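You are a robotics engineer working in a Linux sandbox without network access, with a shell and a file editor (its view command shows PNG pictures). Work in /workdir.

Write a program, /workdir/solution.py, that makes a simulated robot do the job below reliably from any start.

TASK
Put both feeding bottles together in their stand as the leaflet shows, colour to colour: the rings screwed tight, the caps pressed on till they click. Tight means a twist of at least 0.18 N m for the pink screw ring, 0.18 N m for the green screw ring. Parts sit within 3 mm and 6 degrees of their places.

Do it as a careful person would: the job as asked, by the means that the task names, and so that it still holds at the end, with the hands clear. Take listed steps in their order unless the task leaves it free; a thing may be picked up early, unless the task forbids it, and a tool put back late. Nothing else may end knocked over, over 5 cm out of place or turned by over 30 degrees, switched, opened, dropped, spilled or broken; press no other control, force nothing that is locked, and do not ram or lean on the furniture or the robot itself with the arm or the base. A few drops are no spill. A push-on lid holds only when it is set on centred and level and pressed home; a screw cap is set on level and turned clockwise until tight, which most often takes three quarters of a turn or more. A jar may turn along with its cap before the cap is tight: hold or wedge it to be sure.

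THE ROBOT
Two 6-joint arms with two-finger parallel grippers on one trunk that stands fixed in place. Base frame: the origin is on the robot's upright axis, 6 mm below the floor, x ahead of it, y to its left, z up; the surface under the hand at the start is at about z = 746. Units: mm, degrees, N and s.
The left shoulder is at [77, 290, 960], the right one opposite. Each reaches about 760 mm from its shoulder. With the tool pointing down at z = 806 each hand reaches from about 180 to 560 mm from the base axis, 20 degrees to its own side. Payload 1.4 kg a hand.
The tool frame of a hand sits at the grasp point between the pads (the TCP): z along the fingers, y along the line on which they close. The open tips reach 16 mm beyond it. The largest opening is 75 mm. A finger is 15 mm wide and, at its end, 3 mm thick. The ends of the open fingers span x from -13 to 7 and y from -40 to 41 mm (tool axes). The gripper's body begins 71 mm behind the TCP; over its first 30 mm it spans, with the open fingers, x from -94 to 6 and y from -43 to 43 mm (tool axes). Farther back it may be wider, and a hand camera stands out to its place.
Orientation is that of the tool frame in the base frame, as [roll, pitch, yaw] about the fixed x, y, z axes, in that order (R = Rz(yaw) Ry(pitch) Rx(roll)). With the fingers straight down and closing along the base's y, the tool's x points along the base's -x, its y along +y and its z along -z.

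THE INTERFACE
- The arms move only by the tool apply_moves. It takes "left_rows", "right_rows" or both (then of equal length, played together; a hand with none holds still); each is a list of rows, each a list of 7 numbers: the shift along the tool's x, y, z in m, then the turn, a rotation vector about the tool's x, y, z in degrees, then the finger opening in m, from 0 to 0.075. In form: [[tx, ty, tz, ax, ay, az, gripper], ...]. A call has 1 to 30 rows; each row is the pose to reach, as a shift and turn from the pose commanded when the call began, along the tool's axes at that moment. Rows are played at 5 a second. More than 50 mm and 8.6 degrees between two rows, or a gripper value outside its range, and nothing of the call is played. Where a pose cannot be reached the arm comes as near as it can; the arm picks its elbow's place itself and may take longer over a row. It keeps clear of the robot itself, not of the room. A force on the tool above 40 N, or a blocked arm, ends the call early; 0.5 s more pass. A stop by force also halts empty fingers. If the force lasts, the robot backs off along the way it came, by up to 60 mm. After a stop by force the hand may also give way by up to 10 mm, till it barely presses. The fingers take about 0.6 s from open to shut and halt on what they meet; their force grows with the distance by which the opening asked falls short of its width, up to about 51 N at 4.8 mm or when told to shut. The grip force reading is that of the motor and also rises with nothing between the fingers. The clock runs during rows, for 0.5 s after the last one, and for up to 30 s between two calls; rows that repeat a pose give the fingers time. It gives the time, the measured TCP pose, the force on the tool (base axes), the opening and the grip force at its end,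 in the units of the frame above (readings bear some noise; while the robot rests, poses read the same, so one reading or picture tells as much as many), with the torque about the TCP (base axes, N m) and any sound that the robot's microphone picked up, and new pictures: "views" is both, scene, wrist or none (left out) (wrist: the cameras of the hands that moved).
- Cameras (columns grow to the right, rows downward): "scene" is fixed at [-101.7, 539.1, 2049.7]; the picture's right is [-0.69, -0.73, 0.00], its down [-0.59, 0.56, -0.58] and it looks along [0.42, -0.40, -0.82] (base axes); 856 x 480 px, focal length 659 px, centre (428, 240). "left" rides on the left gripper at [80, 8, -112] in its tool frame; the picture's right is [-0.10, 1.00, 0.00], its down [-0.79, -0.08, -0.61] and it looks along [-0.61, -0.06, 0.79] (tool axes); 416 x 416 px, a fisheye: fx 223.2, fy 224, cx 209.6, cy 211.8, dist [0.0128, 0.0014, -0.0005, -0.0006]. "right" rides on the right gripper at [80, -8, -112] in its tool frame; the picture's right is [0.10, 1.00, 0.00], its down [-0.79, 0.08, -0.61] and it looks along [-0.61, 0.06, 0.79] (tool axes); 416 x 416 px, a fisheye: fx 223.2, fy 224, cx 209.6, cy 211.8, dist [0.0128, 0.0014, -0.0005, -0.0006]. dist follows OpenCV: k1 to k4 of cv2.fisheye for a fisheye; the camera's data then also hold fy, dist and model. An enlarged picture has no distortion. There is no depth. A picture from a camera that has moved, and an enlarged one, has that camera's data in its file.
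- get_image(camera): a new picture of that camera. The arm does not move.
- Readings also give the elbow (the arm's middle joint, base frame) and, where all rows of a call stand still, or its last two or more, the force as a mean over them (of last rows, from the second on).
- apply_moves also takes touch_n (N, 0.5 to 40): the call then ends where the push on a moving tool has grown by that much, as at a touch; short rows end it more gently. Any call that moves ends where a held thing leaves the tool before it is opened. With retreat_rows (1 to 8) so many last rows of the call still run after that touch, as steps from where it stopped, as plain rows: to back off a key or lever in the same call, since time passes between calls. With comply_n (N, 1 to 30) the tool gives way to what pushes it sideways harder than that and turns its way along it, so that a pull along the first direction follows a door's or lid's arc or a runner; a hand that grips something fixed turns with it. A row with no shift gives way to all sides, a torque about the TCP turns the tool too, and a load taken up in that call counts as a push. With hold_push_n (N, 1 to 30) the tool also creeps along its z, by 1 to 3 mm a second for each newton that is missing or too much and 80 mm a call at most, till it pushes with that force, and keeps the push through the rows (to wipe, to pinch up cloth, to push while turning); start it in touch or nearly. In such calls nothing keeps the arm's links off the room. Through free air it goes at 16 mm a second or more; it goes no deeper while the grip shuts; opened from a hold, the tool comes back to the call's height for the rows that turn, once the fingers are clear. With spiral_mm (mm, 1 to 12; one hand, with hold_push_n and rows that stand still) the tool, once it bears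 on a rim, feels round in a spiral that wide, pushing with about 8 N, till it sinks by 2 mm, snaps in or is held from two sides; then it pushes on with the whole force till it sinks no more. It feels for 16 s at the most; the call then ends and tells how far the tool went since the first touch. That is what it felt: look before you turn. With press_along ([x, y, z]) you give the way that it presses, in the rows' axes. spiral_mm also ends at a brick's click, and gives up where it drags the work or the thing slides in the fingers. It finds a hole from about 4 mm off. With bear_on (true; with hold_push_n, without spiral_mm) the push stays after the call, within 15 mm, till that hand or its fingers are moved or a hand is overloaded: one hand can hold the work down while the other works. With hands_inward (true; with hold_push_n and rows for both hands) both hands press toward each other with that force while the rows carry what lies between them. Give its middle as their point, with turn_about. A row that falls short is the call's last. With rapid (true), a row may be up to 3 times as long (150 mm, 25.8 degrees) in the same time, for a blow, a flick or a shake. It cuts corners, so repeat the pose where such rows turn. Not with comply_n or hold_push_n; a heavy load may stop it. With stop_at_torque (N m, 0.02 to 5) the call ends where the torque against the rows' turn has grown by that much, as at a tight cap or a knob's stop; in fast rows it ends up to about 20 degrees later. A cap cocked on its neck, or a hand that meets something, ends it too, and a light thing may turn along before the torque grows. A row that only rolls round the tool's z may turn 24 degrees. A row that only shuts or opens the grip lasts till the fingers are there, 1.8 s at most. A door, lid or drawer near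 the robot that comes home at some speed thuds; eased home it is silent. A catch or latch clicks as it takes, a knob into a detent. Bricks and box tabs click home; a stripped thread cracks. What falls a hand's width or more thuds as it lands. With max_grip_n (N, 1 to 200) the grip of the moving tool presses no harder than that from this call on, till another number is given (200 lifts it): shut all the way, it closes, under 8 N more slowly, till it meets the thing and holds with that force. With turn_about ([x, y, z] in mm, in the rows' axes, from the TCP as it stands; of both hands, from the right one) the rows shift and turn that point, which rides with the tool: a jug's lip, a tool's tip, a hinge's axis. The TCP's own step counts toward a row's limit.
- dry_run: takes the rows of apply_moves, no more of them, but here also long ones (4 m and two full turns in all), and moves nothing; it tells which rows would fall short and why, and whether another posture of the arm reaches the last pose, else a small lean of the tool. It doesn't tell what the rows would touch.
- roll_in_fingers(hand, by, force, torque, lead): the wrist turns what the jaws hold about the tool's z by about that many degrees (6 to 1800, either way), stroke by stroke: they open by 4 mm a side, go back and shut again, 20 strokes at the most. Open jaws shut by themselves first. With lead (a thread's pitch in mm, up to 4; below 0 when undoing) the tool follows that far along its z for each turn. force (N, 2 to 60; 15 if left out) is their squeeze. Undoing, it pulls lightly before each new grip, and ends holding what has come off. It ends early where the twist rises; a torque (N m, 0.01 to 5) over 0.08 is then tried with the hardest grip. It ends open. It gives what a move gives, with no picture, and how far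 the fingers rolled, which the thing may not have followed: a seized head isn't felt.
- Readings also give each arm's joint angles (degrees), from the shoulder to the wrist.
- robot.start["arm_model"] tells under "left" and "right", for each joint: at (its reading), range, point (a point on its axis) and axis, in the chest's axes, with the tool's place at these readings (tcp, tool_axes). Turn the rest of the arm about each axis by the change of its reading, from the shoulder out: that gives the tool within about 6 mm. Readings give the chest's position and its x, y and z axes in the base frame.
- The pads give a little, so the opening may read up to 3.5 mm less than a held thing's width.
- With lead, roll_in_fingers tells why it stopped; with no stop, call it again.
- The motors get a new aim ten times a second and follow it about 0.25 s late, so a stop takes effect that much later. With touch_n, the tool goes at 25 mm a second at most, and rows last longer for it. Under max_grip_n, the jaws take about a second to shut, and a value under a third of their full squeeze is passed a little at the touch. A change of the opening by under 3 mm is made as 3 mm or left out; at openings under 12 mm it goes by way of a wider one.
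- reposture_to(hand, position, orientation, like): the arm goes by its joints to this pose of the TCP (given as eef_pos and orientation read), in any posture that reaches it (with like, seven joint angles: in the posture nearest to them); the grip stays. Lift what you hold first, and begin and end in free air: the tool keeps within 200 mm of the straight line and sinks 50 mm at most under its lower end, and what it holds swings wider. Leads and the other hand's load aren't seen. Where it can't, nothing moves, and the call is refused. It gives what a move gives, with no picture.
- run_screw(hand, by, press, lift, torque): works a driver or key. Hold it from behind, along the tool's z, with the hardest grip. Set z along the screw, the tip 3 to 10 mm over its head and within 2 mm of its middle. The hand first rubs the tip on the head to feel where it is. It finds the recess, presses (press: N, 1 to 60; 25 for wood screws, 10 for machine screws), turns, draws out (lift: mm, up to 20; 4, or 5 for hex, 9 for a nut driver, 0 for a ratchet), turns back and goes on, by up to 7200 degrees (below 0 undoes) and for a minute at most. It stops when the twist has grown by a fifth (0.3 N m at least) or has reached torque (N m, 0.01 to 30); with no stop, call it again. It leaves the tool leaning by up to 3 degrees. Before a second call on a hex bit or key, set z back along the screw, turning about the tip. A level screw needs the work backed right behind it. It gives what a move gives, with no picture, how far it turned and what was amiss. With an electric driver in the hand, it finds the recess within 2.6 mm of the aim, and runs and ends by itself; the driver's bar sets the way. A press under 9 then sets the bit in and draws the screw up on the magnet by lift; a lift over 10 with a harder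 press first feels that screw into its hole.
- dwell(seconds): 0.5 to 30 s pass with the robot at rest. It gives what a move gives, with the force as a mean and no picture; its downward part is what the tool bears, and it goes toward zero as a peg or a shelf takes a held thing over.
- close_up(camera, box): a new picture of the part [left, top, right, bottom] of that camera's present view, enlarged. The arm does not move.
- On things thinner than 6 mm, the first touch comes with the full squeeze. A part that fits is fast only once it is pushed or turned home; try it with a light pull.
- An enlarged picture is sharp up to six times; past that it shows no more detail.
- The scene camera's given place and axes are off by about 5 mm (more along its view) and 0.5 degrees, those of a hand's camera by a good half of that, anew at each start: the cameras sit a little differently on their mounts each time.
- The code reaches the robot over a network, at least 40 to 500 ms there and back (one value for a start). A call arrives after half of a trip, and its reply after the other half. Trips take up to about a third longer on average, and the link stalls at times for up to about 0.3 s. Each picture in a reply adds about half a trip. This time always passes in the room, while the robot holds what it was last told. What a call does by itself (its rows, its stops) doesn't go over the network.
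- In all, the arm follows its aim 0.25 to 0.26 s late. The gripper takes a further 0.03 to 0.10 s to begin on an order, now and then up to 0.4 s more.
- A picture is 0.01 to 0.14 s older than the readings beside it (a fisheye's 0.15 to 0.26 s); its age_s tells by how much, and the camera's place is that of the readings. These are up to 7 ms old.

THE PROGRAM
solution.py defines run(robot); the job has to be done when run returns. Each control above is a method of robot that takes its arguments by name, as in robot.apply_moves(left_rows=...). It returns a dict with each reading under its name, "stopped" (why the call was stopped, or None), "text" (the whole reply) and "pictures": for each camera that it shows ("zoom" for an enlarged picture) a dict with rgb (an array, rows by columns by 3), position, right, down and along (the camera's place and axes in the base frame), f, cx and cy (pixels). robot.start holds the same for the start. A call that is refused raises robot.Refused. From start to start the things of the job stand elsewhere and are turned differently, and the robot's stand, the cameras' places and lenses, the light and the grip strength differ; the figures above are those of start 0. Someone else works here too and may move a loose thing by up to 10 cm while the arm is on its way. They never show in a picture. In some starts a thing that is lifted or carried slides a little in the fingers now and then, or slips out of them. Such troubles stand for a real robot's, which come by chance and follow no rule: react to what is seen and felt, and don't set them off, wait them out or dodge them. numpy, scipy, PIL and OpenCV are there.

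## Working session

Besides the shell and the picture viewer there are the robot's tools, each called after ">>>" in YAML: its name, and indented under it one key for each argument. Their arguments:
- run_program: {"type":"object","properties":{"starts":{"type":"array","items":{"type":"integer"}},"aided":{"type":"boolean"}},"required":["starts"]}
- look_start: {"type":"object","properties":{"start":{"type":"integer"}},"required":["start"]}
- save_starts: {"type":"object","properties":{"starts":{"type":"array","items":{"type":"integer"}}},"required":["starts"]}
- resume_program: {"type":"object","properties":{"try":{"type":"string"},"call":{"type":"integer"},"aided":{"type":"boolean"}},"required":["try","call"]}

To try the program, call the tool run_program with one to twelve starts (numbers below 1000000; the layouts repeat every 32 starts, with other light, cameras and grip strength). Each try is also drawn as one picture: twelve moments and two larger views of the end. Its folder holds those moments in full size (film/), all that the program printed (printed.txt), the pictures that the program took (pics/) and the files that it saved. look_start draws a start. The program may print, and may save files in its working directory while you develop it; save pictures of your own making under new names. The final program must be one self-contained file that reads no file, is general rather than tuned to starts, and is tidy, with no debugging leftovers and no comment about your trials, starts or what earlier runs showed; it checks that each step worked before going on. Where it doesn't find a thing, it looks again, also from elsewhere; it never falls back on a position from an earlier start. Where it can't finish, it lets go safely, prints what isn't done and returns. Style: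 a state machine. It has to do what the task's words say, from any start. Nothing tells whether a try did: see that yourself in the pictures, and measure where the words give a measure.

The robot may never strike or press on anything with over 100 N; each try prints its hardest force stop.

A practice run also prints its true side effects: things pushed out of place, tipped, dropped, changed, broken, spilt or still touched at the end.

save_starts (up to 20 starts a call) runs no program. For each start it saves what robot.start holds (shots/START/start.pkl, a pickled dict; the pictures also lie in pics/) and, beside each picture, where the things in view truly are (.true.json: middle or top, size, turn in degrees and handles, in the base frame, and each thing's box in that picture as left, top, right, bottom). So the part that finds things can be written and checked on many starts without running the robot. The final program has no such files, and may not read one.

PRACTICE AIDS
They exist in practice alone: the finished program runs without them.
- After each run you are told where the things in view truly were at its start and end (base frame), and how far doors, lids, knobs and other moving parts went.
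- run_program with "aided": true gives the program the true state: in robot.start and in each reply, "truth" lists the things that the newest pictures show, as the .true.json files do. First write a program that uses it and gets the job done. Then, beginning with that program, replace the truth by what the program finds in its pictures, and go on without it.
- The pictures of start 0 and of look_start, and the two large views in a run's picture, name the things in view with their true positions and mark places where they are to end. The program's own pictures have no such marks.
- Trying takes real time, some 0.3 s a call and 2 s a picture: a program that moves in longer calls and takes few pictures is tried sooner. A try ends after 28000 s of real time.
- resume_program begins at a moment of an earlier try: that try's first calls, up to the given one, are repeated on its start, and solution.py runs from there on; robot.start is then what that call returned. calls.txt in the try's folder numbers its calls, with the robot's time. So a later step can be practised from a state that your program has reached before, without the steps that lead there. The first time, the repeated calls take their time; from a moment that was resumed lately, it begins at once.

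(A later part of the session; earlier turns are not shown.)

```bash
cd /workdir && cat src/90*.py
```

```text
# ---------------------------------------------------------------- the job, as a state machine

class State(Enum):
    SURVEY = auto()
    CHOOSE = auto()
    SEARCH = auto()
    ROLL = auto()
    PICK = auto()
    LIFT = auto()
    CARRY = auto()
    SET_DOWN = auto()
    ALIGN = auto()
    LOWER = auto()
    SCREW = auto()
    CLAMP = auto()
    TIGHTEN = auto()
    PRESS = auto()
    RELEASE = auto()
    CHECK = auto()
    RECOVER = auto()
    INSPECT = auto()
    FINISH = auto()
    DONE = auto()


class Job:
    """Each state has a method of its name, which does a step, checks it and returns the next state."""
    # Tool poses from a shoulder: bearing to its own side, distance, height, tilt outward, lean and roll.
    PARKED = (45, 270, 50, 10, 0, 0)
    LOOKOUTS = ((-20, 330, 100, 32, 0, 0), (-45, 270, 50, 8, 0, 0), (-50, 400, 60, 25, 10, -55), (15, 330, 60, 25, -10, 50))
    MOST_STATES, MOST_SETBACKS, MOST_SEARCHES, MOST_TRIES_A_HOLD = 1500, 12, 12, 3
    TIGHT = 0.4           # N m, with a margin over what is asked
    SCREW_PUSH = 10       # N; it also keeps the bottle from turning in its hole
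    THREAD_TURN = 640     # degrees after which a ring should be down
    # The camera judges distance least well, so a part that strikes its support is tried nearer and farther (mm).
    PROBES = (0, 1.3, -1.3, 2.6, -2.6)
    PRESS_PUSHES = (6, 12, 17, 21, 25, 29, 33)

    def __init__(self, robot):
        self.body = Body(robot)
        self.world = World(self.body.arms)
        self.eyes = Eyes(self.body, self.world)
        self.planner = Planner(self.world)
        self.move = self.spin = self.released = self.failed = None
        self.fewest_open = len(self.world.open_steps())
        self.setbacks = self.searches = self.tries = self.probe = 0
        self.inspected = False

    def run(self, state=State.SURVEY):
        for count in itertools.count():
            if state is State.DONE:
                return
            if count > self.MOST_STATES or self.setbacks > self.MOST_SETBACKS:
                state = State.FINISH
            state = self.step(state)

    def step(self, state):
        try:
            return getattr(self, state.name.lower())()
        except Trouble as trouble:
            print(f"{state.name.lower()}: {trouble}")
            self.setbacks += 1
            self.tries += 1
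            if state is not State.RECOVER:
                self.failed = state
            return State.RECOVER

    @staticmethod
    def posture(arm, bearing, distance, height, tilt, lean, roll):
        return joint_angles(spin(Z, bearing * arm.side) @ shift((distance, 0, height)) @ spin(Y, 180 - tilt)
                            @ spin(X, lean * arm.side) @ spin(Z, roll * arm.side))

    def go(self, arm, angles):
        if norm(angles - arm.angles) > 4:
            arm.travel(self.planner.route(arm, angles))

    def park(self, arm):
        self.go(arm, self.posture(arm, *self.PARKED))

    def go_over(self, opening):
        """Goes over the thing of the move. Tells whether it is still where the move was planned for."""
        arm, thing, grip = self.move.arm, self.move.thing, self.move.grip
        planned, arm.gap = thing.pose @ grip, opening
        self.park(self.world.other(arm))
        self.go(arm, arm.angles_for(shift(self.planner.way_up(thing)) @ planned))
        self.world.stir(thing.carrier or thing)
        self.eyes.review(arm)
        if LOST in (thing.state, (thing.carrier or thing).state) or not alike(planned, thing.pose @ grip, 12, 8):
            return False
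        arm.way_out = shift(self.planner.way_up(thing)) @ thing.pose @ grip
        arm.settle(arm.way_out, tolerance=4)
        return True

    def look_toward(self, spot):
        """Looks at a spot on the table from a new place."""
        arm = min(self.world.arms, key=lambda arm: norm(spot - arm.shoulder[:2, 3]) + self.planner.random.uniform(0, 200))
        self.park(self.world.other(arm))
        self.go(arm, self.planner.lookout(arm, self.eyes.lenses[arm].mount, np.r_[spot, self.world.table.height]))
        self.eyes.review(arm)

    def goal(self):
        """Where the load is to come to rest."""
        move = self.move
        return (move.arm.load.seat_on(move.support) if move.support else move.rest) @ self.spin

    def tool_over_goal(self, height):
        tool = raised(self.goal(), height) @ inverse(self.move.arm.hold)
        toward_camera = unit((apply(tool, CAMERA_BALLS[0, :3]) - self.goal()[:3, 3]) * [1, 1, 0])
        return shift(self.PROBES[self.probe] * toward_camera) @ tool

    def settle_load(self, height, **options):
        """Brings the point of the load that first meets its support over its goal."""
        arm, part = self.move.arm, self.move.arm.load.part
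        arm.settle(self.tool_over_goal(height), point=apply(arm.hold, part.guide * Z), **options)

    def load_height(self):
        return (self.move.arm.load.pose - self.goal())[2, 3]

    def check_load(self, view):
        """Measures how the load is held. It has to be seen before it goes into its place."""
        if not view.arm.holds() or (not self.eyes.find_in_hand(view) and self.move.support):
            raise Trouble(f"the {view.arm.load} is not in the hand as it should be")

    def is_down(self, ring):
        return ring.turned >= self.THREAD_TURN * (1 if ring.proud < 2.5 else 2)

    # ------------------------------------------------------------ the states

    def survey(self):
        """Looks over the table from high up with both cameras."""
        for arm in self.body.arms:
            arm.travel([self.posture(arm, *self.PARKED)])
        for arm in self.body.arms:
            for lookout in self.LOOKOUTS:
                arm.travel([self.posture(arm, *lookout)])
                self.eyes.review(arm)
            arm.travel([self.posture(arm, *self.PARKED)])
        return State.CHOOSE

    def choose(self):
        """Plans the next move for the first step of the leaflet that is not done."""
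        world, planner = self.world, self.planner
        world.note_seated()
        steps = world.open_steps()
        if len(steps) < self.fewest_open:
            self.fewest_open, self.setbacks = len(steps), 0
        if not steps:
            return State.FINISH if self.inspected else State.INSPECT
        if any(thing.state == LOST for thing in [world.stand, *world.parts]):
            return State.SEARCH if self.searches < self.MOST_SEARCHES else State.FINISH
        planner.note_table()
        planner.daring, self.searches = self.setbacks, 0
        kind = steps[0][0]
        begun = [rider for bottle in world.bottles for rider in bottle.riders if rider.kind == kind and (kind, bottle) in steps]
        moves = [planner.regrip(rider, kind == "ring" and not self.is_down(rider)) for rider in begun]
        if len(steps) == len(world.parts):
            moves = planner.rescue()
        wanted = [(thing, support) for thing in world.parts for support in world.places_for(thing)
                  if thing.kind == kind and thing.state == LOOSE and not thing.sits_on(support)]
        moves = moves or [planner.transfer(thing, support) for thing, support in wanted]
        if all(move.cost == np.inf for move in moves):
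            moves = [planner.rolling(thing, arm) for thing, _ in wanted for arm in world.arms if abs(thing.pose[2, 2]) < 0.5]
        if all(move.cost == np.inf for move in moves):
            raise Trouble(f"no way was found to handle a {kind}")
        self.move, self.inspected = min(moves, key=lambda move: move.cost), False
        return State.PICK if self.move.drag is None else State.ROLL

    def search(self):
        """Looks for a lost thing from a new place: first near where it was, then anywhere."""
        world, random = self.world, self.planner.random
        thing = next(thing for thing in [world.stand, *world.parts] if thing.state == LOST)
        spot = random.uniform((250, -500), (700, 500))
        if thing.pose is not None and self.searches < self.MOST_SEARCHES / 2:
            spot = thing.middle[:2] + random.normal(0, 40 * self.searches, 2)
        self.searches += 1
        self.look_toward(spot)
        return State.CHOOSE

    def roll(self):
        """Rolls a thing that lies too far away to be taken nearer, under the flat of the fingers."""
        arm, thing, grip = self.move.arm, self.move.thing, self.move.grip
        if self.go_over(opening=0):
            arm.line(thing.pose @ grip, pace=6)
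            arm.way_out = shift(self.move.drag) @ arm.way_out
            arm.line(shift(self.move.drag) @ thing.pose @ grip, pace=4)
            arm.back_out()
            thing.become(LOST)
        return State.CHOOSE

    def pick(self):
        """Takes hold of a thing."""
        arm, thing, grip = self.move.arm, self.move.thing, self.move.grip
        self.tries = 0
        self.body.sounds.clear()
        if not self.go_over(thing.part.opening):
            return State.CHOOSE
        arm.line(raised(thing.pose @ grip, 2))
        if not self.eyes.confirm(self.eyes.look_at(arm, thing), thing):
            thing.become(LOST)
            raise Trouble(f"the {thing} is not between the fingers")
        arm.settle(thing.pose @ grip, point=PAD)
        arm.shut(thing.part.squeeze)
        width = 2 * thing.shape.radius_at(apply(grip, PAD)[2])
        if not min(thing.part.squashes) * width - 7 < arm.opening < width + 5:
            raise Trouble(f"the fingers shut to {arm.opening} mm on the {thing}")
        if thing.state == SEATED and not self.is_down(thing):
            arm.take(thing)
            return State.SCREW if thing.kind == "ring" else State.PRESS
        if thing.state == SEATED:
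            self.move.support = self.world.stand
        arm.take(thing.carrier or thing)
        return State.LIFT

    def lift(self):
        arm, thing, load = self.move.arm, self.move.thing, self.move.arm.load
        before, arm.way_out = load.pose, shift(self.planner.way_up(load)) @ arm.tool
        arm.back_out()
        if not arm.holds():
            raise Trouble(f"the {load} did not come along")
        if load is thing:
            return State.CARRY
        view = self.eyes.look_at(arm, load, self.world.stand)
        if self.eyes.find_in_hand(view) or not self.eyes.fit(view, load, before, doubt_of(2, 2, 2, 2, 2, 2)).good:
            return State.CLAMP
        arm.take(thing)
        self.world.lay(load, before, 0)
        self.move.support, thing.turned = load, 0.0
        raise Trouble(f"the {thing} came off its bottle")

    def carry(self):
        """Takes the load over its place, and looks at both."""
        move, arm, self.probe = self.move, self.move.arm, 0
        if self.tries >= self.MOST_TRIES_A_HOLD or move.support not in self.world.places_for(arm.load):
            move.support = None
        if move.support:
            places = [arm.load.seat_on(move.support)]
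        else:
            places = self.planner.rests(arm.load) if self.tries or move.rest is None else [move.rest]
        move.rest, self.spin = self.planner.placing(arm, places, bool(move.support))
        hover = arm.load.part.hover if move.support else RISE
        planned = self.tool_over_goal(hover)
        self.go(arm, arm.angles_for(planned))
        if move.support:
            self.world.stir(move.support)
        self.check_load(self.eyes.review(arm))
        if (move.support and move.support not in self.world.places_for(arm.load)) or not alike(planned, self.tool_over_goal(hover), 15, 10):
            raise Trouble(f"the {arm.load} or its place has shifted")
        arm.way_out = self.tool_over_goal(hover)
        self.settle_load(hover, tolerance=3)
        return State.ALIGN if move.support else State.SET_DOWN

    def set_down(self):
        """Lowers the load onto the table."""
        self.move.arm.line(self.tool_over_goal(6))
        self.move.arm.settle(self.tool_over_goal(0), tolerance=1.2)
        return State.RELEASE

    def align(self):
        """Lines the load up by eye just over its support."""
        arm, support, part = self.move.arm, self.move.support, self.move.arm.load.part
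        arm.line(self.tool_over_goal(part.entry + 11))
        for _ in range(3):
            view, before = self.eyes.look_at(arm, arm.load, support), arm.tool
            self.eyes.confirm(view, support)
            self.check_load(view)
            self.settle_load(part.entry + 4, tolerance=0.8)
            if alike(before, arm.tool, 14, 4):
                break
        return State.LOWER

    def lower(self):
        """Lowers the load into its place: gently at first, to feel whether it enters."""
        arm, part = self.move.arm, self.move.arm.load.part
        entered = max(part.entry - 7, part.release)
        self.settle_load(entered, tolerance=1.3, tries=3)
        if self.load_height() < entered + 3.7:
            if part.bears:
                arm.line(self.tool_over_goal(part.release - 2), pace=5)
            else:
                self.settle_load(part.release, tolerance=1.3, tries=3)
            if self.load_height() < max(entered - 1, part.release + 4):
                return {"ring": State.SCREW, "cap": State.PRESS}.get(arm.load.kind, State.RELEASE)
        if self.probe + 1 == len(self.PROBES):
            raise Trouble(f"the {arm.load} does not go down into its place")
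        self.probe += 1
        return State.ALIGN

    def screw(self):
        """Turns a ring by one stroke while pushing its bottle into the stand."""
        arm, ring = self.move.arm, self.move.thing
        step, before = 4, arm.tool
        path = self.planner.stroke(arm, pose(self.move.support.pose[:3, :3], ring.pose[:3, 3]), step)
        arm.follow([path[0], path[0], *path], push=self.SCREW_PUSH * (1.6 if ring.turned > self.THREAD_TURN else 1), rest=2)
        ring.turned += -heading((arm.tool @ inverse(before))[:3, 0]) % 360
        return State.RELEASE

    def clamp(self):
        """Holds the bottle out by its ring, and takes its foot with the other hand."""
        arm, bottle = self.move.arm, self.move.arm.load
        holder = self.world.other(arm)
        frame, grip = self.planner.meeting(arm)
        self.go(arm, arm.angles_for(frame @ inverse(arm.hold)))
        self.check_load(self.eyes.look_at(arm, bottle))
        holder.gap = WIDE_OPEN
        self.go(holder, holder.angles_for(bottle.pose @ grip @ shift(-RISE * Z)))
        holder.way_out = holder.tool
        view = self.eyes.look_at(holder, bottle)
        fit = self.eyes.fit(view, bottle, bottle.pose, doubt_of(4, 4, 4, 2, 2, 2))
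        target = (fit.pose if fit.good else bottle.pose) @ grip
        holder.settle(target @ shift(-RISE * Z), tolerance=3)
        holder.line(target)
        holder.settle(target, tolerance=1.5)
        holder.shut(40)
        if not 44 < holder.opening < 56:
            raise Trouble(f"the foot of the {bottle} is not in the hand")
        return State.TIGHTEN

    def tighten(self):
        """Turns the ring in small steps till the hand on the bottle feels the twist."""
        arm, ring, bottle = self.move.arm, self.move.thing, self.move.arm.load
        holder, frame = self.world.other(arm), bottle.pose
        holder.relax()

        def twist():
            force, torque = holder.wrench[:3], holder.wrench[3:]
            return -frame[:3, 2] @ (torque + np.cross(holder.tool[:3, 3] - frame[:3, 3], force) / 1000)

        idle = twist()
        for angles in self.planner.stroke(arm, frame, 2)[1:]:
            arm.follow([angles], rest=0)
            if twist() - max(idle, 0) > self.TIGHT:
                ring.fast = True
                break
        else:
            ring.turned = self.THREAD_TURN - 200
        arm.relax()
        holder.open(WIDE_OPEN)
        holder.back_out()
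        self.park(holder)
        return State.CARRY

    def press(self):
        """Pushes a cap harder and harder till it clicks."""
        arm, cap = self.move.arm, self.move.thing
        arm.shut(40)
        height = arm.tool[2, 3]
        for push in self.PRESS_PUSHES:
            arm.follow([arm.angles], push)
            cap.fast = any("snap" in sound for sound in self.body.sounds)
            if cap.fast:
                return State.RELEASE
            if height - arm.tool[2, 3] > 8 + 0.8 * push:
                break
        raise Trouble(f"the {cap} did not click")

    def release(self):
        arm, self.released = self.move.arm, self.move.arm.load
        self.released.become(LOST)
        arm.open(self.move.thing.part.opening)
        arm.way_out = raised(arm.tool, CLEAR)
        arm.back_out()
        return State.CHECK

    def check(self):
        """Looks how the thing that was let go has come to rest."""
        arm, support, thing = self.move.arm, self.move.support, self.released
        if support:
            self.world.stir(support)
            thing.become(LOOSE)
            view = self.eyes.look_at(arm, thing, support)
            self.eyes.confirm(view, support)
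            if not self.eyes.find_at(view, thing, thing.seat_on(support)) or not thing.sits_on(support):
                thing.become(LOST)
                raise Trouble(f"the {thing} does not sit in its place")
        else:
            self.eyes.review(arm)
        return State.CHOOSE

    def recover(self):
        """Frees the hands after trouble. What is still held and free to be carried is put in its place anew."""
        carrying = self.failed in (State.LIFT, State.CARRY, State.SET_DOWN, State.ALIGN, State.LOWER, State.CLAMP, State.TIGHTEN)
        for arm in sorted(self.body.arms, key=lambda arm: bool(arm.load)):
            arm.get_in_step()
            if arm.load and not (carrying and arm.holds()):
                self.move.support = None if carrying else self.move.support
                return State.RELEASE
            if not arm.load and not arm.gap:
                arm.open(WIDE_OPEN)
            arm.back_out()
            if self.world.other(arm).load:
                self.park(arm)
        return State.CARRY if any(arm.load for arm in self.body.arms) else State.CHOOSE

    def inspect(self):
        """Looks at the finished bottles once more."""
        self.inspected = True
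        self.look_toward(self.world.stand.middle[:2])
        return State.CHOOSE

    def finish(self):
        """Lets go of what is still held, takes the hands away and tells what is left undone."""
        for arm in sorted(self.body.arms, key=lambda arm: bool(arm.load)):
            with suppress(Trouble):
                arm.get_in_step()
                if arm.load:
                    self.move.support = None
                    self.move.rest, self.spin = self.planner.placing(arm, self.planner.rests(arm.load), False)
                    self.go(arm, arm.angles_for(self.tool_over_goal(RISE)))
                    self.set_down()
            with suppress(Trouble):
                arm.open(WIDE_OPEN)
                arm.back_out()
                self.park(arm)
        undone = [f"the {kind} step of the {bottle}" for kind, bottle in self.world.open_steps()]
        print("Not done: " + ", ".join(undone) if undone else "Both bottles are put together in their stand.")
        return State.DONE


def run(robot):
    Job(robot).run()
```

```bash
cd /workdir && cat src/80*.py
```

```text
# ---------------------------------------------------------------- planning

RISE, CLEAR = 60, 45
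SPIN_STEP = 10
SPINS = spin(Z, np.arange(0, 360, SPIN_STEP))


def grips_at(height, angles):
    """Tool poses in a part's frame: the pads on its axis at that height, the fingers at these angles to the axis."""
    return shift(height * Z) @ spin(Y, 180 - np.asarray(angles)) @ shift(-PAD)


FOOT_GRIP = grips_at(16, 90) @ shift(19 * Z)


def runs_of(good):
    """For each spin, how far the tool can go on clockwise through good ones."""
    later = np.stack([np.roll(good, count, axis=-1) for count in range(len(SPINS))])
    return SPIN_STEP * (np.cumprod(later, axis=0).sum(axis=0) - 1)


def for_strokes(costs):
    """The costs of spins as the beginnings of screwing strokes."""
    runs = runs_of(costs < costs.min(axis=-1, keepdims=True) + 5)
    return np.where(runs > 0, 0.8 * costs.min(axis=-1, keepdims=True) + 0.2 * costs + 600 / np.maximum(runs, 1), np.inf)


@dataclass
class Move:
    """An arm takes a thing with a grip (the tool's pose in the thing's frame), for its support or for a rest on the table."""
    cost: float
    arm: Arm
    thing: Thing
    grip: np.ndarray
    support: Thing = None
    rest: np.ndarray = None
    drag: np.ndarray = None  # how the hand is drawn over a thing that it only rolls


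class Planner:
    """Chooses grips, places and ways that the arms can reach with room to spare."""
    LIMIT_MARGINS = np.array([3, 3, 4, 4, 4, 4])
    LIMIT_SCALES = np.array([8, 8, 12, 8, 8, 8])
    LEAST_GAP, TRAVEL_GAP = 3, 28
    REGRIP_COST = 5
    SIGHT_LINE = np.linspace((76, 0, -92), (58, 0, -40), 3)

    def __init__(self, world):
        self.world = world
        self.random = np.random.default_rng(0)
        self.spots = np.zeros((0, 3))
        self.daring = 0

    def note_table(self):
        """The table surely reaches between the things that stand on it."""
        seen = [thing.pose[:2, 3] for thing in self.world.things if thing.state == LOOSE and thing is not self.world.leaflet]
        if len(seen) > 2 and not len(self.spots):
            sides = ConvexHull(seen).equations
            grid = np.mgrid[150:800:20, -700:700:20, 1:2].reshape(3, -1).T
            self.spots = grid[(grid @ sides.T).max(axis=1) < 0] * [1, 1, 0]

    def strain(self, arm, tools, opening, away, ignored=(), laden=False, least=LEAST_GAP):
        """The cost of coming straight to each tool pose from that far away; infinite where it can't be done."""
        costs = np.full(tools.shape[:-2], np.inf)
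        usable = tools[..., 2, 2] < 0.3
        tools, away = tools[usable], np.broadcast_to(away, usable.shape + (3,))[usable]
        angles = arm.angles_for(shift(np.array([0, 0.25, 0.6, 1])[:, None, None] * away) @ tools)
        leeway = arm.leeway(angles).min(axis=0) - self.LIMIT_MARGINS
        reached = leeway.min(axis=1) > 0
        usable[usable] = reached
        if reached.any():
            gaps = self.world.gaps(arm, angles[:, reached].reshape(-1, 6), opening, ignored, laden)
            gaps = gaps.reshape(len(angles), reached.sum(), -1).min(axis=0) - least
            tilts = np.degrees(np.arccos(np.minimum(-tools[reached, 2, 2], 1)))
            sight = self.world.room(apply(tools[reached], self.SIGHT_LINE), ignored).min(axis=1)
            total = (4 * np.exp(-leeway[reached] / self.LIMIT_SCALES).sum(axis=1) + 8 * np.exp(-gaps / 4).sum(axis=1)
                     + 3 * np.exp(-np.maximum(sight, 0) / 8) + ((tilts - 15) / 35) ** 2)
            costs[usable] = np.where(gaps.min(axis=1) > 0, total, np.inf)
        return costs

    def _options(self, thing, frame, grips, away, ignored):
        """For each arm, grip and spin about its axis, the cost of handling a thing at a pose."""
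        tools = frame @ SPINS @ grips[:, None]
        uneven = tools[..., 2, 1] ** 2 / (0.01 if abs(frame[2, 2]) < 0.5 else 0.1)
        costs = np.full((len(self.world.arms), *uneven.shape), np.inf)
        for cost, arm in zip(costs, self.world.arms):
            cost[uneven < 15] = self.strain(arm, tools[uneven < 15], thing.part.opening, away, [*ignored, *self.world.arms])
        return costs + uneven

    def _grips(self, thing):
        """The ways to hold a thing in which nothing but the pads touches it, and their costs."""
        grips, costs = [], []
        for rank, height in enumerate(thing.part.holds):
            tools = grips_at(height, np.arange(-175, 180, 10) if thing.pose[2, 2] < 0.9 else np.arange(-40, 75, 5))
            balls = hand_balls(1, 2 * thing.shape.radius_at(height))
            gaps = np.min([member.shape.distance(apply(inverse(member.pose) @ thing.pose @ tools, balls[:, :3])) - balls[:, 3]
                           for member in thing.family], axis=0)
            free = (gaps > np.where(np.arange(len(balls)) < 2 * len(FINGER_BALLS), -2.5, 4)).all(axis=1)
            end_on = norm(apply(tools, CAMERA_BALLS[:1, :3])[:, 0, :2], axis=1) < 55
            grips, costs = [*grips, *tools[free]], [*costs, *(3 * rank + 2 * end_on[free])]
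        return np.array(grips), np.array(costs)

    def rests(self, thing):
        """Some free poses on the table for a thing."""
        tilts = [0] if thing.pose[2, 2] > 0.9 and 0 in thing.shape.rests else [tilt for tilt in thing.shape.rests if tilt < 180]
        if not len(self.spots):
            return np.zeros((0, 4, 4))
        spots = self.random.choice(self.spots, 1500) + self.world.table.height * Z
        poses = np.array([resting(thing.shape, tilt, 0) for tilt in tilts])
        frames = shift(spots) @ spin(Z, self.random.uniform(0, 360, len(spots))) @ self.random.choice(poses, len(spots))
        room = self.world.room(apply(frames, thing.shape.skin), thing.family).min(axis=1)
        return frames[room > 26][:40 if tilts == [0] else 150]

    def _takes(self, thing, grips):
        """For each arm and grip, the best tool pose in the thing's frame for taking it where it is, and its cost.

        Where that is hard, more spins are tried, and a thin stem is taken askew: the fingers turn it as they shut.
        """
        pads = shift(apply(grips, PAD[None])[:, 0])
        thin = np.array([thing.shape.radius_at(height) < 8 for height in pads[:, 2, 3]])
        best = np.full((len(self.world.arms), len(grips)), np.inf)
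        takes, phase, skews = np.broadcast_to(grips, best.shape + (4, 4)), 0, np.zeros(len(grips))
        for _ in range(30):
            varied = spin(Z, phase) @ pads @ spin(X, skews) @ np.linalg.inv(pads) @ grips
            costs = self._options(thing, thing.pose, varied, self.way_up(thing), self.world.foreseen) + (skews[:, None] / 25) ** 2
            takes = np.where((costs.min(axis=2) < best)[..., None, None], SPINS[costs.argmin(axis=2)] @ varied, takes)
            best = np.minimum(best, costs.min(axis=2))
            if best.min() < 6:
                break
            phase, skews = self.random.uniform(0, SPIN_STEP), thin * self.random.uniform(-55, 55)
        return takes, best + self.daring * self.random.random(best.shape)

    def transfer(self, thing, support, direct=True):
        """The first move on the cheapest way of a thing to its support, which may lead by rests on the table."""
        grips, grip_costs = self._grips(thing)
        takes, start = self._takes(thing, grips)
        end = self._options(thing, thing.seat_on(support), grips, max(RISE, thing.part.hover) * Z, thing.family)
        end = (for_strokes(end) if thing.kind == "ring" else end).min(axis=2) + grip_costs
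        onward, rests = end[None], []
        if not direct or (start + end).min() > start.min() + end.min() + self.REGRIP_COST:
            rests = self.rests(thing)
            stops = np.reshape([self._options(thing, rest, grips, RISE * Z, thing.family).min(axis=2) for rest in rests], (-1, *end.shape))
            for _ in range(3):
                values = (stops + onward.min(axis=0)).min(axis=(1, 2), keepdims=True) + self.REGRIP_COST
                onward = np.concatenate([end[None], stops + grip_costs + values])
        totals = start + onward
        totals[0] += 0 if direct else np.inf
        stop, arm, grip = np.unravel_index(np.argmin(totals), totals.shape)
        return Move(totals.min(), self.world.arms[arm], thing, takes[arm, grip], *((None, rests[stop - 1]) if stop else (support, None)))

    def rolling(self, thing, arm):
        """The move that lays the flat of the shut fingers on a lying thing and rolls its head toward the arm."""
        def on_flat(across, back):
            return np.c_[across, sides * (5 - back / 4), FINGERTIP - back]

        def is_flat(across, back):
            return (-back < across) & (across < 2) & (back > 6)

        height, axis, count = thing.part.holds[0], thing.pose[:3, 2] * [1, 1, 0], 3000
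        top = apply(thing.pose, height * Z) + thing.shape.radius_at(height) * Z
        outward = top - arm.shoulder[:3, 3]
        way = unit(-np.cross(axis, Z) * np.sign(np.cross(axis, Z) @ outward) - 0.45 * axis)
        tilts, swings, across, back, lengths = self.random.uniform((62, -35, -45, 6, 6), (72, 35, 2, 45, 35), (count, 5)).T
        sides = self.random.choice((1, -1), count)
        frames = shift(top) @ spin(Z, heading(outward) + swings) @ spin(Y, 180 - tilts) @ spin(Z, 90 * sides)
        slides = lengths[:, None] * (way @ frames[:, :3, :3])
        first, last = (across, back), (across - slides[:, 0], back + slides[:, 2])
        tools = frames @ shift(-on_flat(*first))
        drags = (frames @ shift(-on_flat(*last)) - tools)[:, :3, 3] + np.outer(lengths, way)
        tools, drags, lengths = (values[is_flat(*first) & is_flat(*last)] for values in (tools, drags, lengths))
        costs = 600 / lengths + sum(self.strain(arm, tools, 0, away, [thing, *self.world.arms]) for away in (RISE * Z, drags))
        best = np.argmin(costs)
        return Move(costs[best], arm, thing, inverse(thing.pose) @ tools[best], drag=drags[best])

    def rescue(self):
        """A move that brings a part out from where the bottles in their stand would shut it off, if there is one."""
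        world = self.world
        bottles = [Thing(bottle.kind, bottle.colour, bottle.seat_on(world.stand)) for bottle in world.bottles]
        world.foreseen = bottles + [Thing("teat", "amber", raised(bottle.pose, PARTS["teat"].seat)) for bottle in bottles]
        moves = []
        for thing in world.parts[len(bottles):]:
            if thing.state == LOOSE and not moves:
                grips = self._grips(thing)[0]
                now, later = (self._options(thing, thing.pose, grips, self.way_up(thing), ignored).min()
                              for ignored in (world.foreseen, world.bottles))
                if later > now + self.REGRIP_COST:
                    moves = [move for move in [self.transfer(thing, bottles[thing.colour == "green"], direct=False)] if move.cost < np.inf]
        world.foreseen = []
        return moves

    def regrip(self, rider, to_screw):
        """The move that takes hold of a part on its bottle."""
        grips, grip_costs = self._grips(rider)
        costs = self._options(rider, rider.pose, grips, self.way_up(rider), ())
        costs = (for_strokes(costs) if to_screw else costs) + (grip_costs + self.daring * self.random.random(costs.shape[:2]))[..., None]
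        arm, grip, turned = np.unravel_index(np.argmin(costs), costs.shape)
        return Move(costs.min(), self.world.arms[arm], rider, SPINS[turned] @ grips[grip], rider.carrier)

    def placing(self, arm, frames, final):
        """Which of some poses is best for the load of an arm, and the best spin about its axis there."""
        thing = arm.load
        rise = max(RISE, thing.part.hover) if final else RISE
        costs = np.reshape([self._options(thing, frame, inverse(arm.hold)[None], rise * Z, thing.family)[self.world.arms.index(arm)]
                            for frame in frames], (-1, len(SPINS)))
        if np.isinf(costs).all():
            raise Trouble(f"the {thing} cannot be put down as it is held")
        choice, turned = np.unravel_index(np.argmin(np.minimum(for_strokes(costs), costs + 99) if final and thing.kind == "ring" else costs), costs.shape)
        return frames[choice], SPINS[turned]

    def stroke(self, arm, frame, step):
        """Sets of joint angles that turn the tool clockwise about the axis of a frame, as far as it goes well."""
        def turned(angles):
            return frame @ spin(Z, -angles) @ inverse(frame) @ arm.tool

        costs = self.strain(arm, turned(np.arange(10, 250, 5)), arm.opening, CLEAR * Z, [*arm.load.family, *self.world.arms])
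        reach = 5 + 5 * np.cumprod(costs < costs.min() + 7).sum()
        return arm.angles_for(turned(np.arange(0, reach + 1, step)))

    def meeting(self, arm):
        """A pose for the bottle that an arm holds by its ring, and a grip on its foot for the other arm."""
        holder, count, level = self.world.other(arm), 200, self.world.table.height
        ignored = [*arm.load.family, *self.world.arms]
        frames = (shift(self.random.uniform((300, -220, level + 50), (580, 220, level + 220), (count, 3)))
                  @ spin(X, self.random.uniform(-35, 35, count)) @ spin(Y, self.random.uniform(-25, 25, count)))[:, None] @ SPINS
        tools, clamps = frames @ inverse(arm.hold), frames @ FOOT_GRIP
        turning = self.strain(arm, tools, arm.opening, 0, ignored, laden=True, least=self.TRAVEL_GAP)
        holding = self.strain(holder, clamps, WIDE_OPEN, -RISE * clamps[..., :3, 2], ignored, least=self.TRAVEL_GAP)
        starts = for_strokes(turning)
        totals = starts.min(axis=1) + holding.min(axis=1) + (frames[:, 0, 2, 3] - level) / 150
        for i in np.argsort(totals)[:np.isfinite(totals).sum()]:
            start, side = np.argmin(starts[i]), np.argmin(holding[i])
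            centres, radii = arm.balls(arm.angles_for(tools[i, np.isfinite(turning[i])]), arm.opening)
            others, sizes = holder.balls(holder.angles_for(clamps[i, side]), WIDE_OPEN)
            if (norm(centres[:, :, None] - others, axis=3) - sizes - radii[:, None]).min() > 8:
                return frames[i, start], inverse(frames[i, start]) @ clamps[i, side]
        raise Trouble("there is no room for the hands to meet")

    def lookout(self, arm, mount, point):
        """Joint angles, different each time, at which the camera of an arm looks toward a point."""
        angles = self.random.uniform((-80, -15, -45, -80, -40, -100), (80, 60, 30, -12, 40, 100), (400, 6))
        angles = angles[self.world.gaps(arm, angles, WIDE_OPEN).min(axis=1) > self.TRAVEL_GAP]
        tools = arm.base @ tool_frame(angles)
        cameras = tools @ mount
        sights = point - cameras[:, :3, 3]
        scores = (unit(sights) * cameras[:, :3, 2]).sum(axis=1) - abs(norm(sights, axis=1) - 300) / 1000
        return angles[np.argmax(scores - 9 * (tools[:, 2, 3] < self.world.table.height + 190))]

    def way_up(self, thing):
        """The straight lift that frees a thing; close to the robot's shelf it slants away from that."""
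        height = max(RISE, thing.part.hover) if thing.middle[2] > self.world.table.height + 66 else RISE
        return np.array([np.clip(215 - thing.middle[0], 0, 60), 0, height])

    def route(self, arm, goal):
        """Sets of joint angles by way of which an arm gets to a goal with room to spare."""
        for share in (1, 0.8, 0.6, 0.4):
            path = self._path(arm, goal, share * self.TRAVEL_GAP)
            if path is not None:
                return path
        raise Trouble(f"there is no free way for the {arm.name} arm")

    def _path(self, arm, goal, gap):
        """The shortest way by random postures that keeps a gap from everything, or None."""
        ends = np.array([arm.angles, goal])

        def room(angles):
            return self.world.gaps(arm, angles, max(arm.opening, arm.gap), laden=bool(arm.load)).min(axis=1)

        def roomy(angles):
            wanted = (at_ends - 3 + 0.12 * cdist(angles * arm.SWEEP, ends * arm.SWEEP)).min(axis=1)
            return room(angles) > np.minimum(wanted, gap)

        at_ends = room(ends)
        shares = np.clip(self.random.uniform(-0.5, 1.5, (300, 1)), 0, 1)
        nodes = ends[0] + shares * (ends[1] - ends[0]) + self.random.normal(size=(300, 6)) * self.random.uniform(1, 6, (300, 1)) ** 2
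        nodes = np.vstack([ends, nodes[roomy(nodes) & (arm.leeway(nodes) > self.LIMIT_MARGINS).all(axis=1)]])
        lengths, clear = cdist(nodes * arm.SWEEP, nodes * arm.SWEEP) + 40, set()
        for _ in range(600):
            before, path = dijkstra(lengths, indices=0, return_predecessors=True)[1], [1]
            while path[0] > 0:
                path.insert(0, before[path[0]])
            if path[0] < 0:
                break
            for leg in sorted(set(itertools.pairwise(path)) - clear):
                if roomy(np.linspace(nodes[leg[0]], nodes[leg[1]], int(lengths[leg] / 14))).all():
                    clear.add(leg)
                else:
                    lengths[leg] = np.inf
            if clear.issuperset(itertools.pairwise(path)):
                return nodes[path[1:]]
        return None
```

```bash
cd /workdir && cat src/55*.py src/60*.py; cat dev/build.sh; cat tools/ed.py
```

```text
# ---------------------------------------------------------------- how the parts are handled

@dataclass
class Part:
    """How a kind of part is held and put on its support, which is the stand or a bottle (mm and N)."""
    colour: str      # None where it has the colour of its bottle
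    seat: float      # height of its underside over that of its support once it is in place
    holds: tuple     # heights on its axis where the pads may take it, the best first
    opening: float   # of the fingers, before and after they hold it
    squeeze: float   # grip force
    hover: float     # height over its seat at which it is clear of its support
    entry: float     # height over its seat at which it would strike its support unless it is lined up well
    release: float   # height over its seat to which it is lowered
    bears: bool      # whether it then bears on its support, or has still to sink into place
    leeway: tuple    # how far aside, how high and how tilted it may be seen and still count as seated
    guide: float = 0  # height on its axis of what has to enter its support
    squashes: tuple = (1,)  # shares of its width to which the fingers may narrow it


# In the order of the leaflet.
PARTS = {
    "bottle": Part(None, seat=8, holds=(86, 45), opening=75, squeeze=30,
                   hover=52, entry=29, release=0, bears=True, leeway=(12, 8, 7)),
    "tube": Part("blue", seat=28, holds=(101, 66), opening=64, squeeze=20,
                 hover=116, entry=18, release=8, bears=False, leeway=(4, 3.5, 8), guide=90),
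    "teat": Part("amber", seat=132, holds=(16,), opening=58, squeeze=6,
                 hover=38, entry=9, release=4, bears=False, leeway=(3.5, 2.5, 6), squashes=(0.7, 0.78, 0.86, 0.94)),
    "ring": Part(None, seat=113.3, holds=(12.5, 16), opening=75, squeeze=30,
                 hover=74, entry=21.5, release=5.5, bears=True, leeway=(4, 9, 7)),
    "cap": Part(None, seat=130, holds=(19,), opening=75, squeeze=14,
                hover=58, entry=7, release=3, bears=True, leeway=(3.5, 5, 6), squashes=(0.93, 0.97, 1)),
}


# ---------------------------------------------------------------- what is known of the table

LOST, LOOSE, HELD, SEATED = "lost", "loose", "held", "seated"


@dataclass(eq=False)
class Thing:
    """Something on the table. A part that is seated on a bottle is a rider, and the bottle is its carrier."""
    kind: str
    colour: str
    pose: np.ndarray = None
    state: str = LOST
    carrier: "Thing" = None
    riders: list = field(default_factory=list)
    proud: float = 0.0    # how far it stands over its seat
    turned: float = 0.0   # how far it has been screwed
    fast: bool = False    # screwed tight or clicked on

    def __str__(self):
        return f"{self.colour} {self.kind}"

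    @property
    def shape(self):
        return SHAPES[self.kind]

    @property
    def part(self):
        return PARTS[self.kind]

    @property
    def middle(self):
        return apply(self.pose, self.shape.middle)

    @property
    def family(self):
        return [self, *self.riders]

    @property
    def slopes(self):
        """How it moves with the errors that the belief keeps."""
        owner = self.carrier or self
        return {owner: lever(self.pose[:3, 3] - owner.pose[:3, 3])}

    def comes_next_on(self, bottle):
        return list(PARTS)[len(bottle.family):][:1] == [self.kind] and self.colour in (bottle.colour, self.part.colour)

    def seat_on(self, support):
        hole = StandShape.HOLES[self.colour] if support.kind == "stand" else 0
        return support.pose @ shift(hole + self.part.seat * Z)

    def sits_on(self, support):
        off = inverse(self.seat_on(support)) @ self.pose
        aside, above, tilt = self.part.leeway
        return norm(apply(off, self.part.holds[0] * Z)[:2]) < aside and -5 < off[2, 3] < above and angle_between(off[:3, 2], Z) < tilt

    def move(self, frame):
        self.pose = frame
        for rider in self.riders:
            rider.pose = rider.seat_on(self) @ shift(rider.proud * Z)

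    def nudge(self, step):
        if self.state == LOOSE:
            self.move(nudged(self.pose, step))

    def mount(self, bottle):
        self.proud = (inverse(self.seat_on(bottle)) @ self.pose)[2, 3]
        self.state, self.carrier = SEATED, bottle
        bottle.riders.append(self)
        bottle.move(bottle.pose)

    def become(self, state):
        if self.carrier:
            self.carrier.riders.remove(self)
        self.state, self.carrier = state, None


@dataclass(eq=False)
class Table:
    height: float = 742.0

    def nudge(self, step):
        self.height += step[0]


class Belief:
    """A Kalman filter over the errors of members that can be nudged: arms, table and things."""

    def __init__(self, doubts):
        ends = np.cumsum([len(doubt) for doubt in doubts.values()])
        self.slots = {member: slice(end - len(doubt), end) for (member, doubt), end in zip(doubts.items(), ends)}
        self.doubt = np.zeros((ends[-1], ends[-1]))
        for member, doubt in doubts.items():
            self.loosen(member, doubt)

    def _spread_out(self, slopes):
        matrix = np.zeros((6, len(self.doubt)))
        for member, part in slopes.items():
            matrix[:, self.slots[member]] = part
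        return matrix

    def doubt_about(self, slopes):
        """The covariance of a step that depends on the members' errors with these slopes."""
        matrix = self._spread_out(slopes)
        return matrix @ self.doubt @ matrix.T

    def loosen(self, member, doubt, kept=1.0):
        """Keeps that share of a member's errors and adds new ones."""
        slot, kept = self.slots[member], np.broadcast_to(kept, len(doubt))
        self.doubt[slot] *= kept[:, None]
        self.doubt[:, slot] *= kept
        self.doubt[slot, slot] += doubt

    def restart(self, thing, slopes, doubt):
        """From now on a thing's error is that of other members, with some of its own."""
        change = np.eye(len(self.doubt))
        change[self.slots[thing]] = self._spread_out(slopes)
        self.doubt = change @ self.doubt @ change.T
        self.loosen(thing, doubt)

    def correct(self, slopes, miss, weight):
        """Takes in a measured step; one that surprises counts for less."""
        matrix, expected = self._spread_out(slopes), self.doubt_about(slopes)
        weight = weight / max(1, surprise_of(miss, weight, expected) / 10) ** 2
        gain = self.doubt @ matrix.T @ np.linalg.solve(np.eye(6) + weight @ expected, weight)
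        self.doubt -= gain @ matrix @ self.doubt
        self.doubt = (self.doubt + self.doubt.T) / 2
        for member, slot in self.slots.items():
            member.nudge(gain[slot] @ miss)


class World:
    """The arms, the table and the things on it."""
    RISE = np.eye(6)[:, 2:3]
    AMPLE = 45.0
    # Fingertips have to go near the table, so their room over it counts so many times.
    FINGERTIP_LICENCE = 5

    def __init__(self, arms):
        self.arms, self.table = arms, Table()
        self.leaflet, self.stand, self.block = Thing("leaflet", "grey"), Thing("stand", "wood"), Thing("block", "grey")
        self.parts = [Thing(kind, part.colour or colour) for kind, part in PARTS.items() for colour in StandShape.HOLES]
        self.things = [self.leaflet, self.stand, self.block, *self.parts]
        self.bottles, self.foreseen = self.parts[:2], []
        self.belief = Belief({**{arm: arm.first_doubt() for arm in arms}, self.table: doubt_of(9),
                              **{thing: np.eye(6) for thing in self.things}})

    def other(self, arm):
        return next(other for other in self.arms if other is not arm)

    def places_for(self, thing):
        """The supports that are ready for a thing."""
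        if thing.kind == "bottle":
            return [self.stand] if self.stand.state == LOOSE else []
        return [bottle for bottle in self.bottles if self.stands(bottle) and thing.comes_next_on(bottle)]

    def stands(self, bottle):
        """Whether a bottle is in its hole."""
        return bottle.state == self.stand.state == LOOSE and bottle.sits_on(self.stand)

    def in_a_bottle(self, point):
        return any(bottle.state != LOST and bottle.shape.distance(apply(inverse(bottle.pose), point)) < 0 for bottle in self.bottles)

    def note_seated(self):
        for thing, bottle in itertools.product(self.parts, self.bottles):
            if thing.state == bottle.state == LOOSE and thing.comes_next_on(bottle) and thing.sits_on(bottle):
                thing.mount(bottle)

    def open_steps(self):
        """The kinds of part, with their bottles, that are not done yet, in the order of the leaflet."""
        def done(kind, bottle):
            if kind == "bottle":
                return self.stands(bottle)
            return any(rider.kind == kind and (rider.fast or kind not in ("ring", "cap")) for rider in bottle.riders)

        return [(kind, bottle) for kind in PARTS for bottle in self.bottles if not done(kind, bottle)]

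    def floor(self, thing, frame):
        """The height of what a thing at a pose can rest on: the table, or for a bottle the bottom of a hole."""
        in_stand = (thing.kind == "bottle" and self.stand.pose is not None
                    and self.stand.shape.distance(apply(inverse(self.stand.pose), frame[:3, 3] + 10 * Z)) < 0)
        return self.table.height + in_stand * PARTS["bottle"].seat

    def lay(self, thing, frame, tilt):
        """Notes that a thing rests on its floor at that tilt, about at a pose."""
        bearing = heading(frame[:3, 2 if tilt % 180 else 0])
        thing.become(LOOSE)
        thing.move(shift(np.r_[apply(frame, thing.shape.middle)[:2], self.floor(thing, frame)]) @ resting(thing.shape, tilt, bearing))
        thing.turned, thing.fast = 0.0, False
        slack = 0.6 if tilt % 180 or thing is self.leaflet else 0.1
        turning = 20 if tilt % 180 or thing not in self.parts else 0.1
        self.belief.restart(thing, {self.table: self.RISE}, doubt_of(60, 60, 0.2 + slack, slack, slack, turning))

    def put(self, thing, frame):
        """Notes that a thing is about at a pose, whether it rests on its floor or is propped up there."""
        if apply(frame, thing.shape.corners)[:, 2].min() < self.floor(thing, frame) + 5:
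            for tilt in thing.shape.rests:
                if abs(angle_between(frame[:3, 2], Z) - tilt) < 4:
                    return self.lay(thing, frame, tilt)
        thing.become(LOOSE)
        thing.move(frame)
        self.belief.restart(thing, {self.table: self.RISE}, doubt_of(8, 8, 8, 0.5, 0.5, 0.1))

    def stir(self, thing):
        """Notes that a thing may have slid or rolled a little."""
        upright = thing in self.parts and thing.pose[2, 2] > 0.9
        self.belief.loosen(thing, doubt_of(2.5, 2.5, 0, 0, 0, 0 if upright else 2))

    def solids(self, ignored=()):
        """Shapes and poses of all that is in the way; a lost thing counts where it was last seen."""
        return [(SHELF, np.eye(4))] + [(t.shape, t.pose) for t in self.things + self.foreseen if t.pose is not None and t not in ignored]

    def room(self, points, ignored=()):
        """How far each point is from the nearest solid."""
        return np.min([shape.distance(apply(inverse(frame), points)) for shape, frame in self.solids(ignored)], axis=0)

    def gaps(self, arm, angles, opening, ignored=(), laden=False):
        """The room between an arm and each obstacle (columns), for many sets of joint angles (rows)."""
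        centres, radii = arm.balls(angles, opening)
        heights = (centres[..., 2] - radii - self.table.height) * np.where(radii < 4, self.FINGERTIP_LICENCE, 1)
        gaps = [heights.min(axis=1), arm.own_gap(centres, radii)]
        if laden:
            skin = np.vstack([apply(inverse(arm.tool) @ thing.pose, thing.shape.skin) for thing in arm.load.family])
            skin, ignored = apply(arm.base @ tool_frame(angles), skin), [*ignored, *arm.load.family]
            centres, radii = np.concatenate([centres, skin], axis=1), np.r_[radii, np.ones(skin.shape[1])]
            gaps.append(skin[..., 2].min(axis=1) - self.table.height)

        def gap_to(corners, distance):
            reach = radii[:, None] + self.AMPLE
            rows, columns = np.nonzero(((centres + reach > corners.min(axis=0)) & (centres - reach < corners.max(axis=0))).all(axis=2))
            gap = np.full(len(centres), self.AMPLE)
            if len(rows):
                np.minimum.at(gap, rows, distance(centres[rows, columns]) - radii[columns])
            return gap

        for shape, frame in self.solids(ignored):
            gaps.append(gap_to(apply(frame, shape.corners), lambda points: shape.distance(apply(inverse(frame), points))))
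        other = self.other(arm)
        if other not in ignored:
            others, sizes = other.balls(other.angles, other.opening)
            gaps.append(gap_to(np.vstack([others - 60, others + 60]), lambda points: (cdist(points, others) - sizes).min(axis=1) - 5))
        return np.stack(gaps, axis=1)

    def hidden(self, eye, points, ignored=()):
        """Which points the arms or other things hide from the point eye."""
        ways, lengths = unit(eye - points), norm(eye - points, axis=1)
        hidden = np.zeros(len(points), bool)
        for arm in self.arms:
            centres, radii = arm.balls(arm.angles, arm.opening)
            along = ways @ centres.T - (ways * points).sum(axis=1)[:, None]
            passed = cdist(points, centres, "sqeuclidean") - along ** 2 < (radii + 2) ** 2
            hidden |= (passed & (along > -2) & (along < lengths[:, None] - 25)).any(axis=1)
        steps = np.r_[1.5:40:1.5, 40:700:8]
        for shape, frame in self.solids([*ignored, *(thing for thing in self.things if thing.state == LOST)]):
            near = norm(np.cross(apply(frame, shape.middle) - points, ways), axis=1) < shape.size + 3
            gone = np.minimum(steps, lengths[near, None])
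            gaps = shape.distance(apply(inverse(frame), points[near, None] + gone[..., None] * ways[near, None]))
            hidden[near] |= (gaps < np.minimum(0.12 * gone, 3)).any(axis=1)
        return hidden


cd /workdir; cat src/*.py dev/hooks.py $2 > solution.py; python3 -m py_compile solution.py; [ -n "$1" ] && echo "$1" > dev/resume.txt; true
def sub(path, old, new):
    path=full(path); s=open(path).read(); assert s.count(old)==1, (path, s.count(old), old[:60]); open(path,'w').write(s.replace(old,new))
def between(path, a, b, new):
    path=full(path); s=open(path).read(); i=s.index(a); j=s.index(b,i+1) if b else len(s); open(path,'w').write(s[:i]+new+s[j:])
def full(p):
    import glob
    return glob.glob('/workdir/src/%d_*.py'%p)[0] if isinstance(p,int) else p
```

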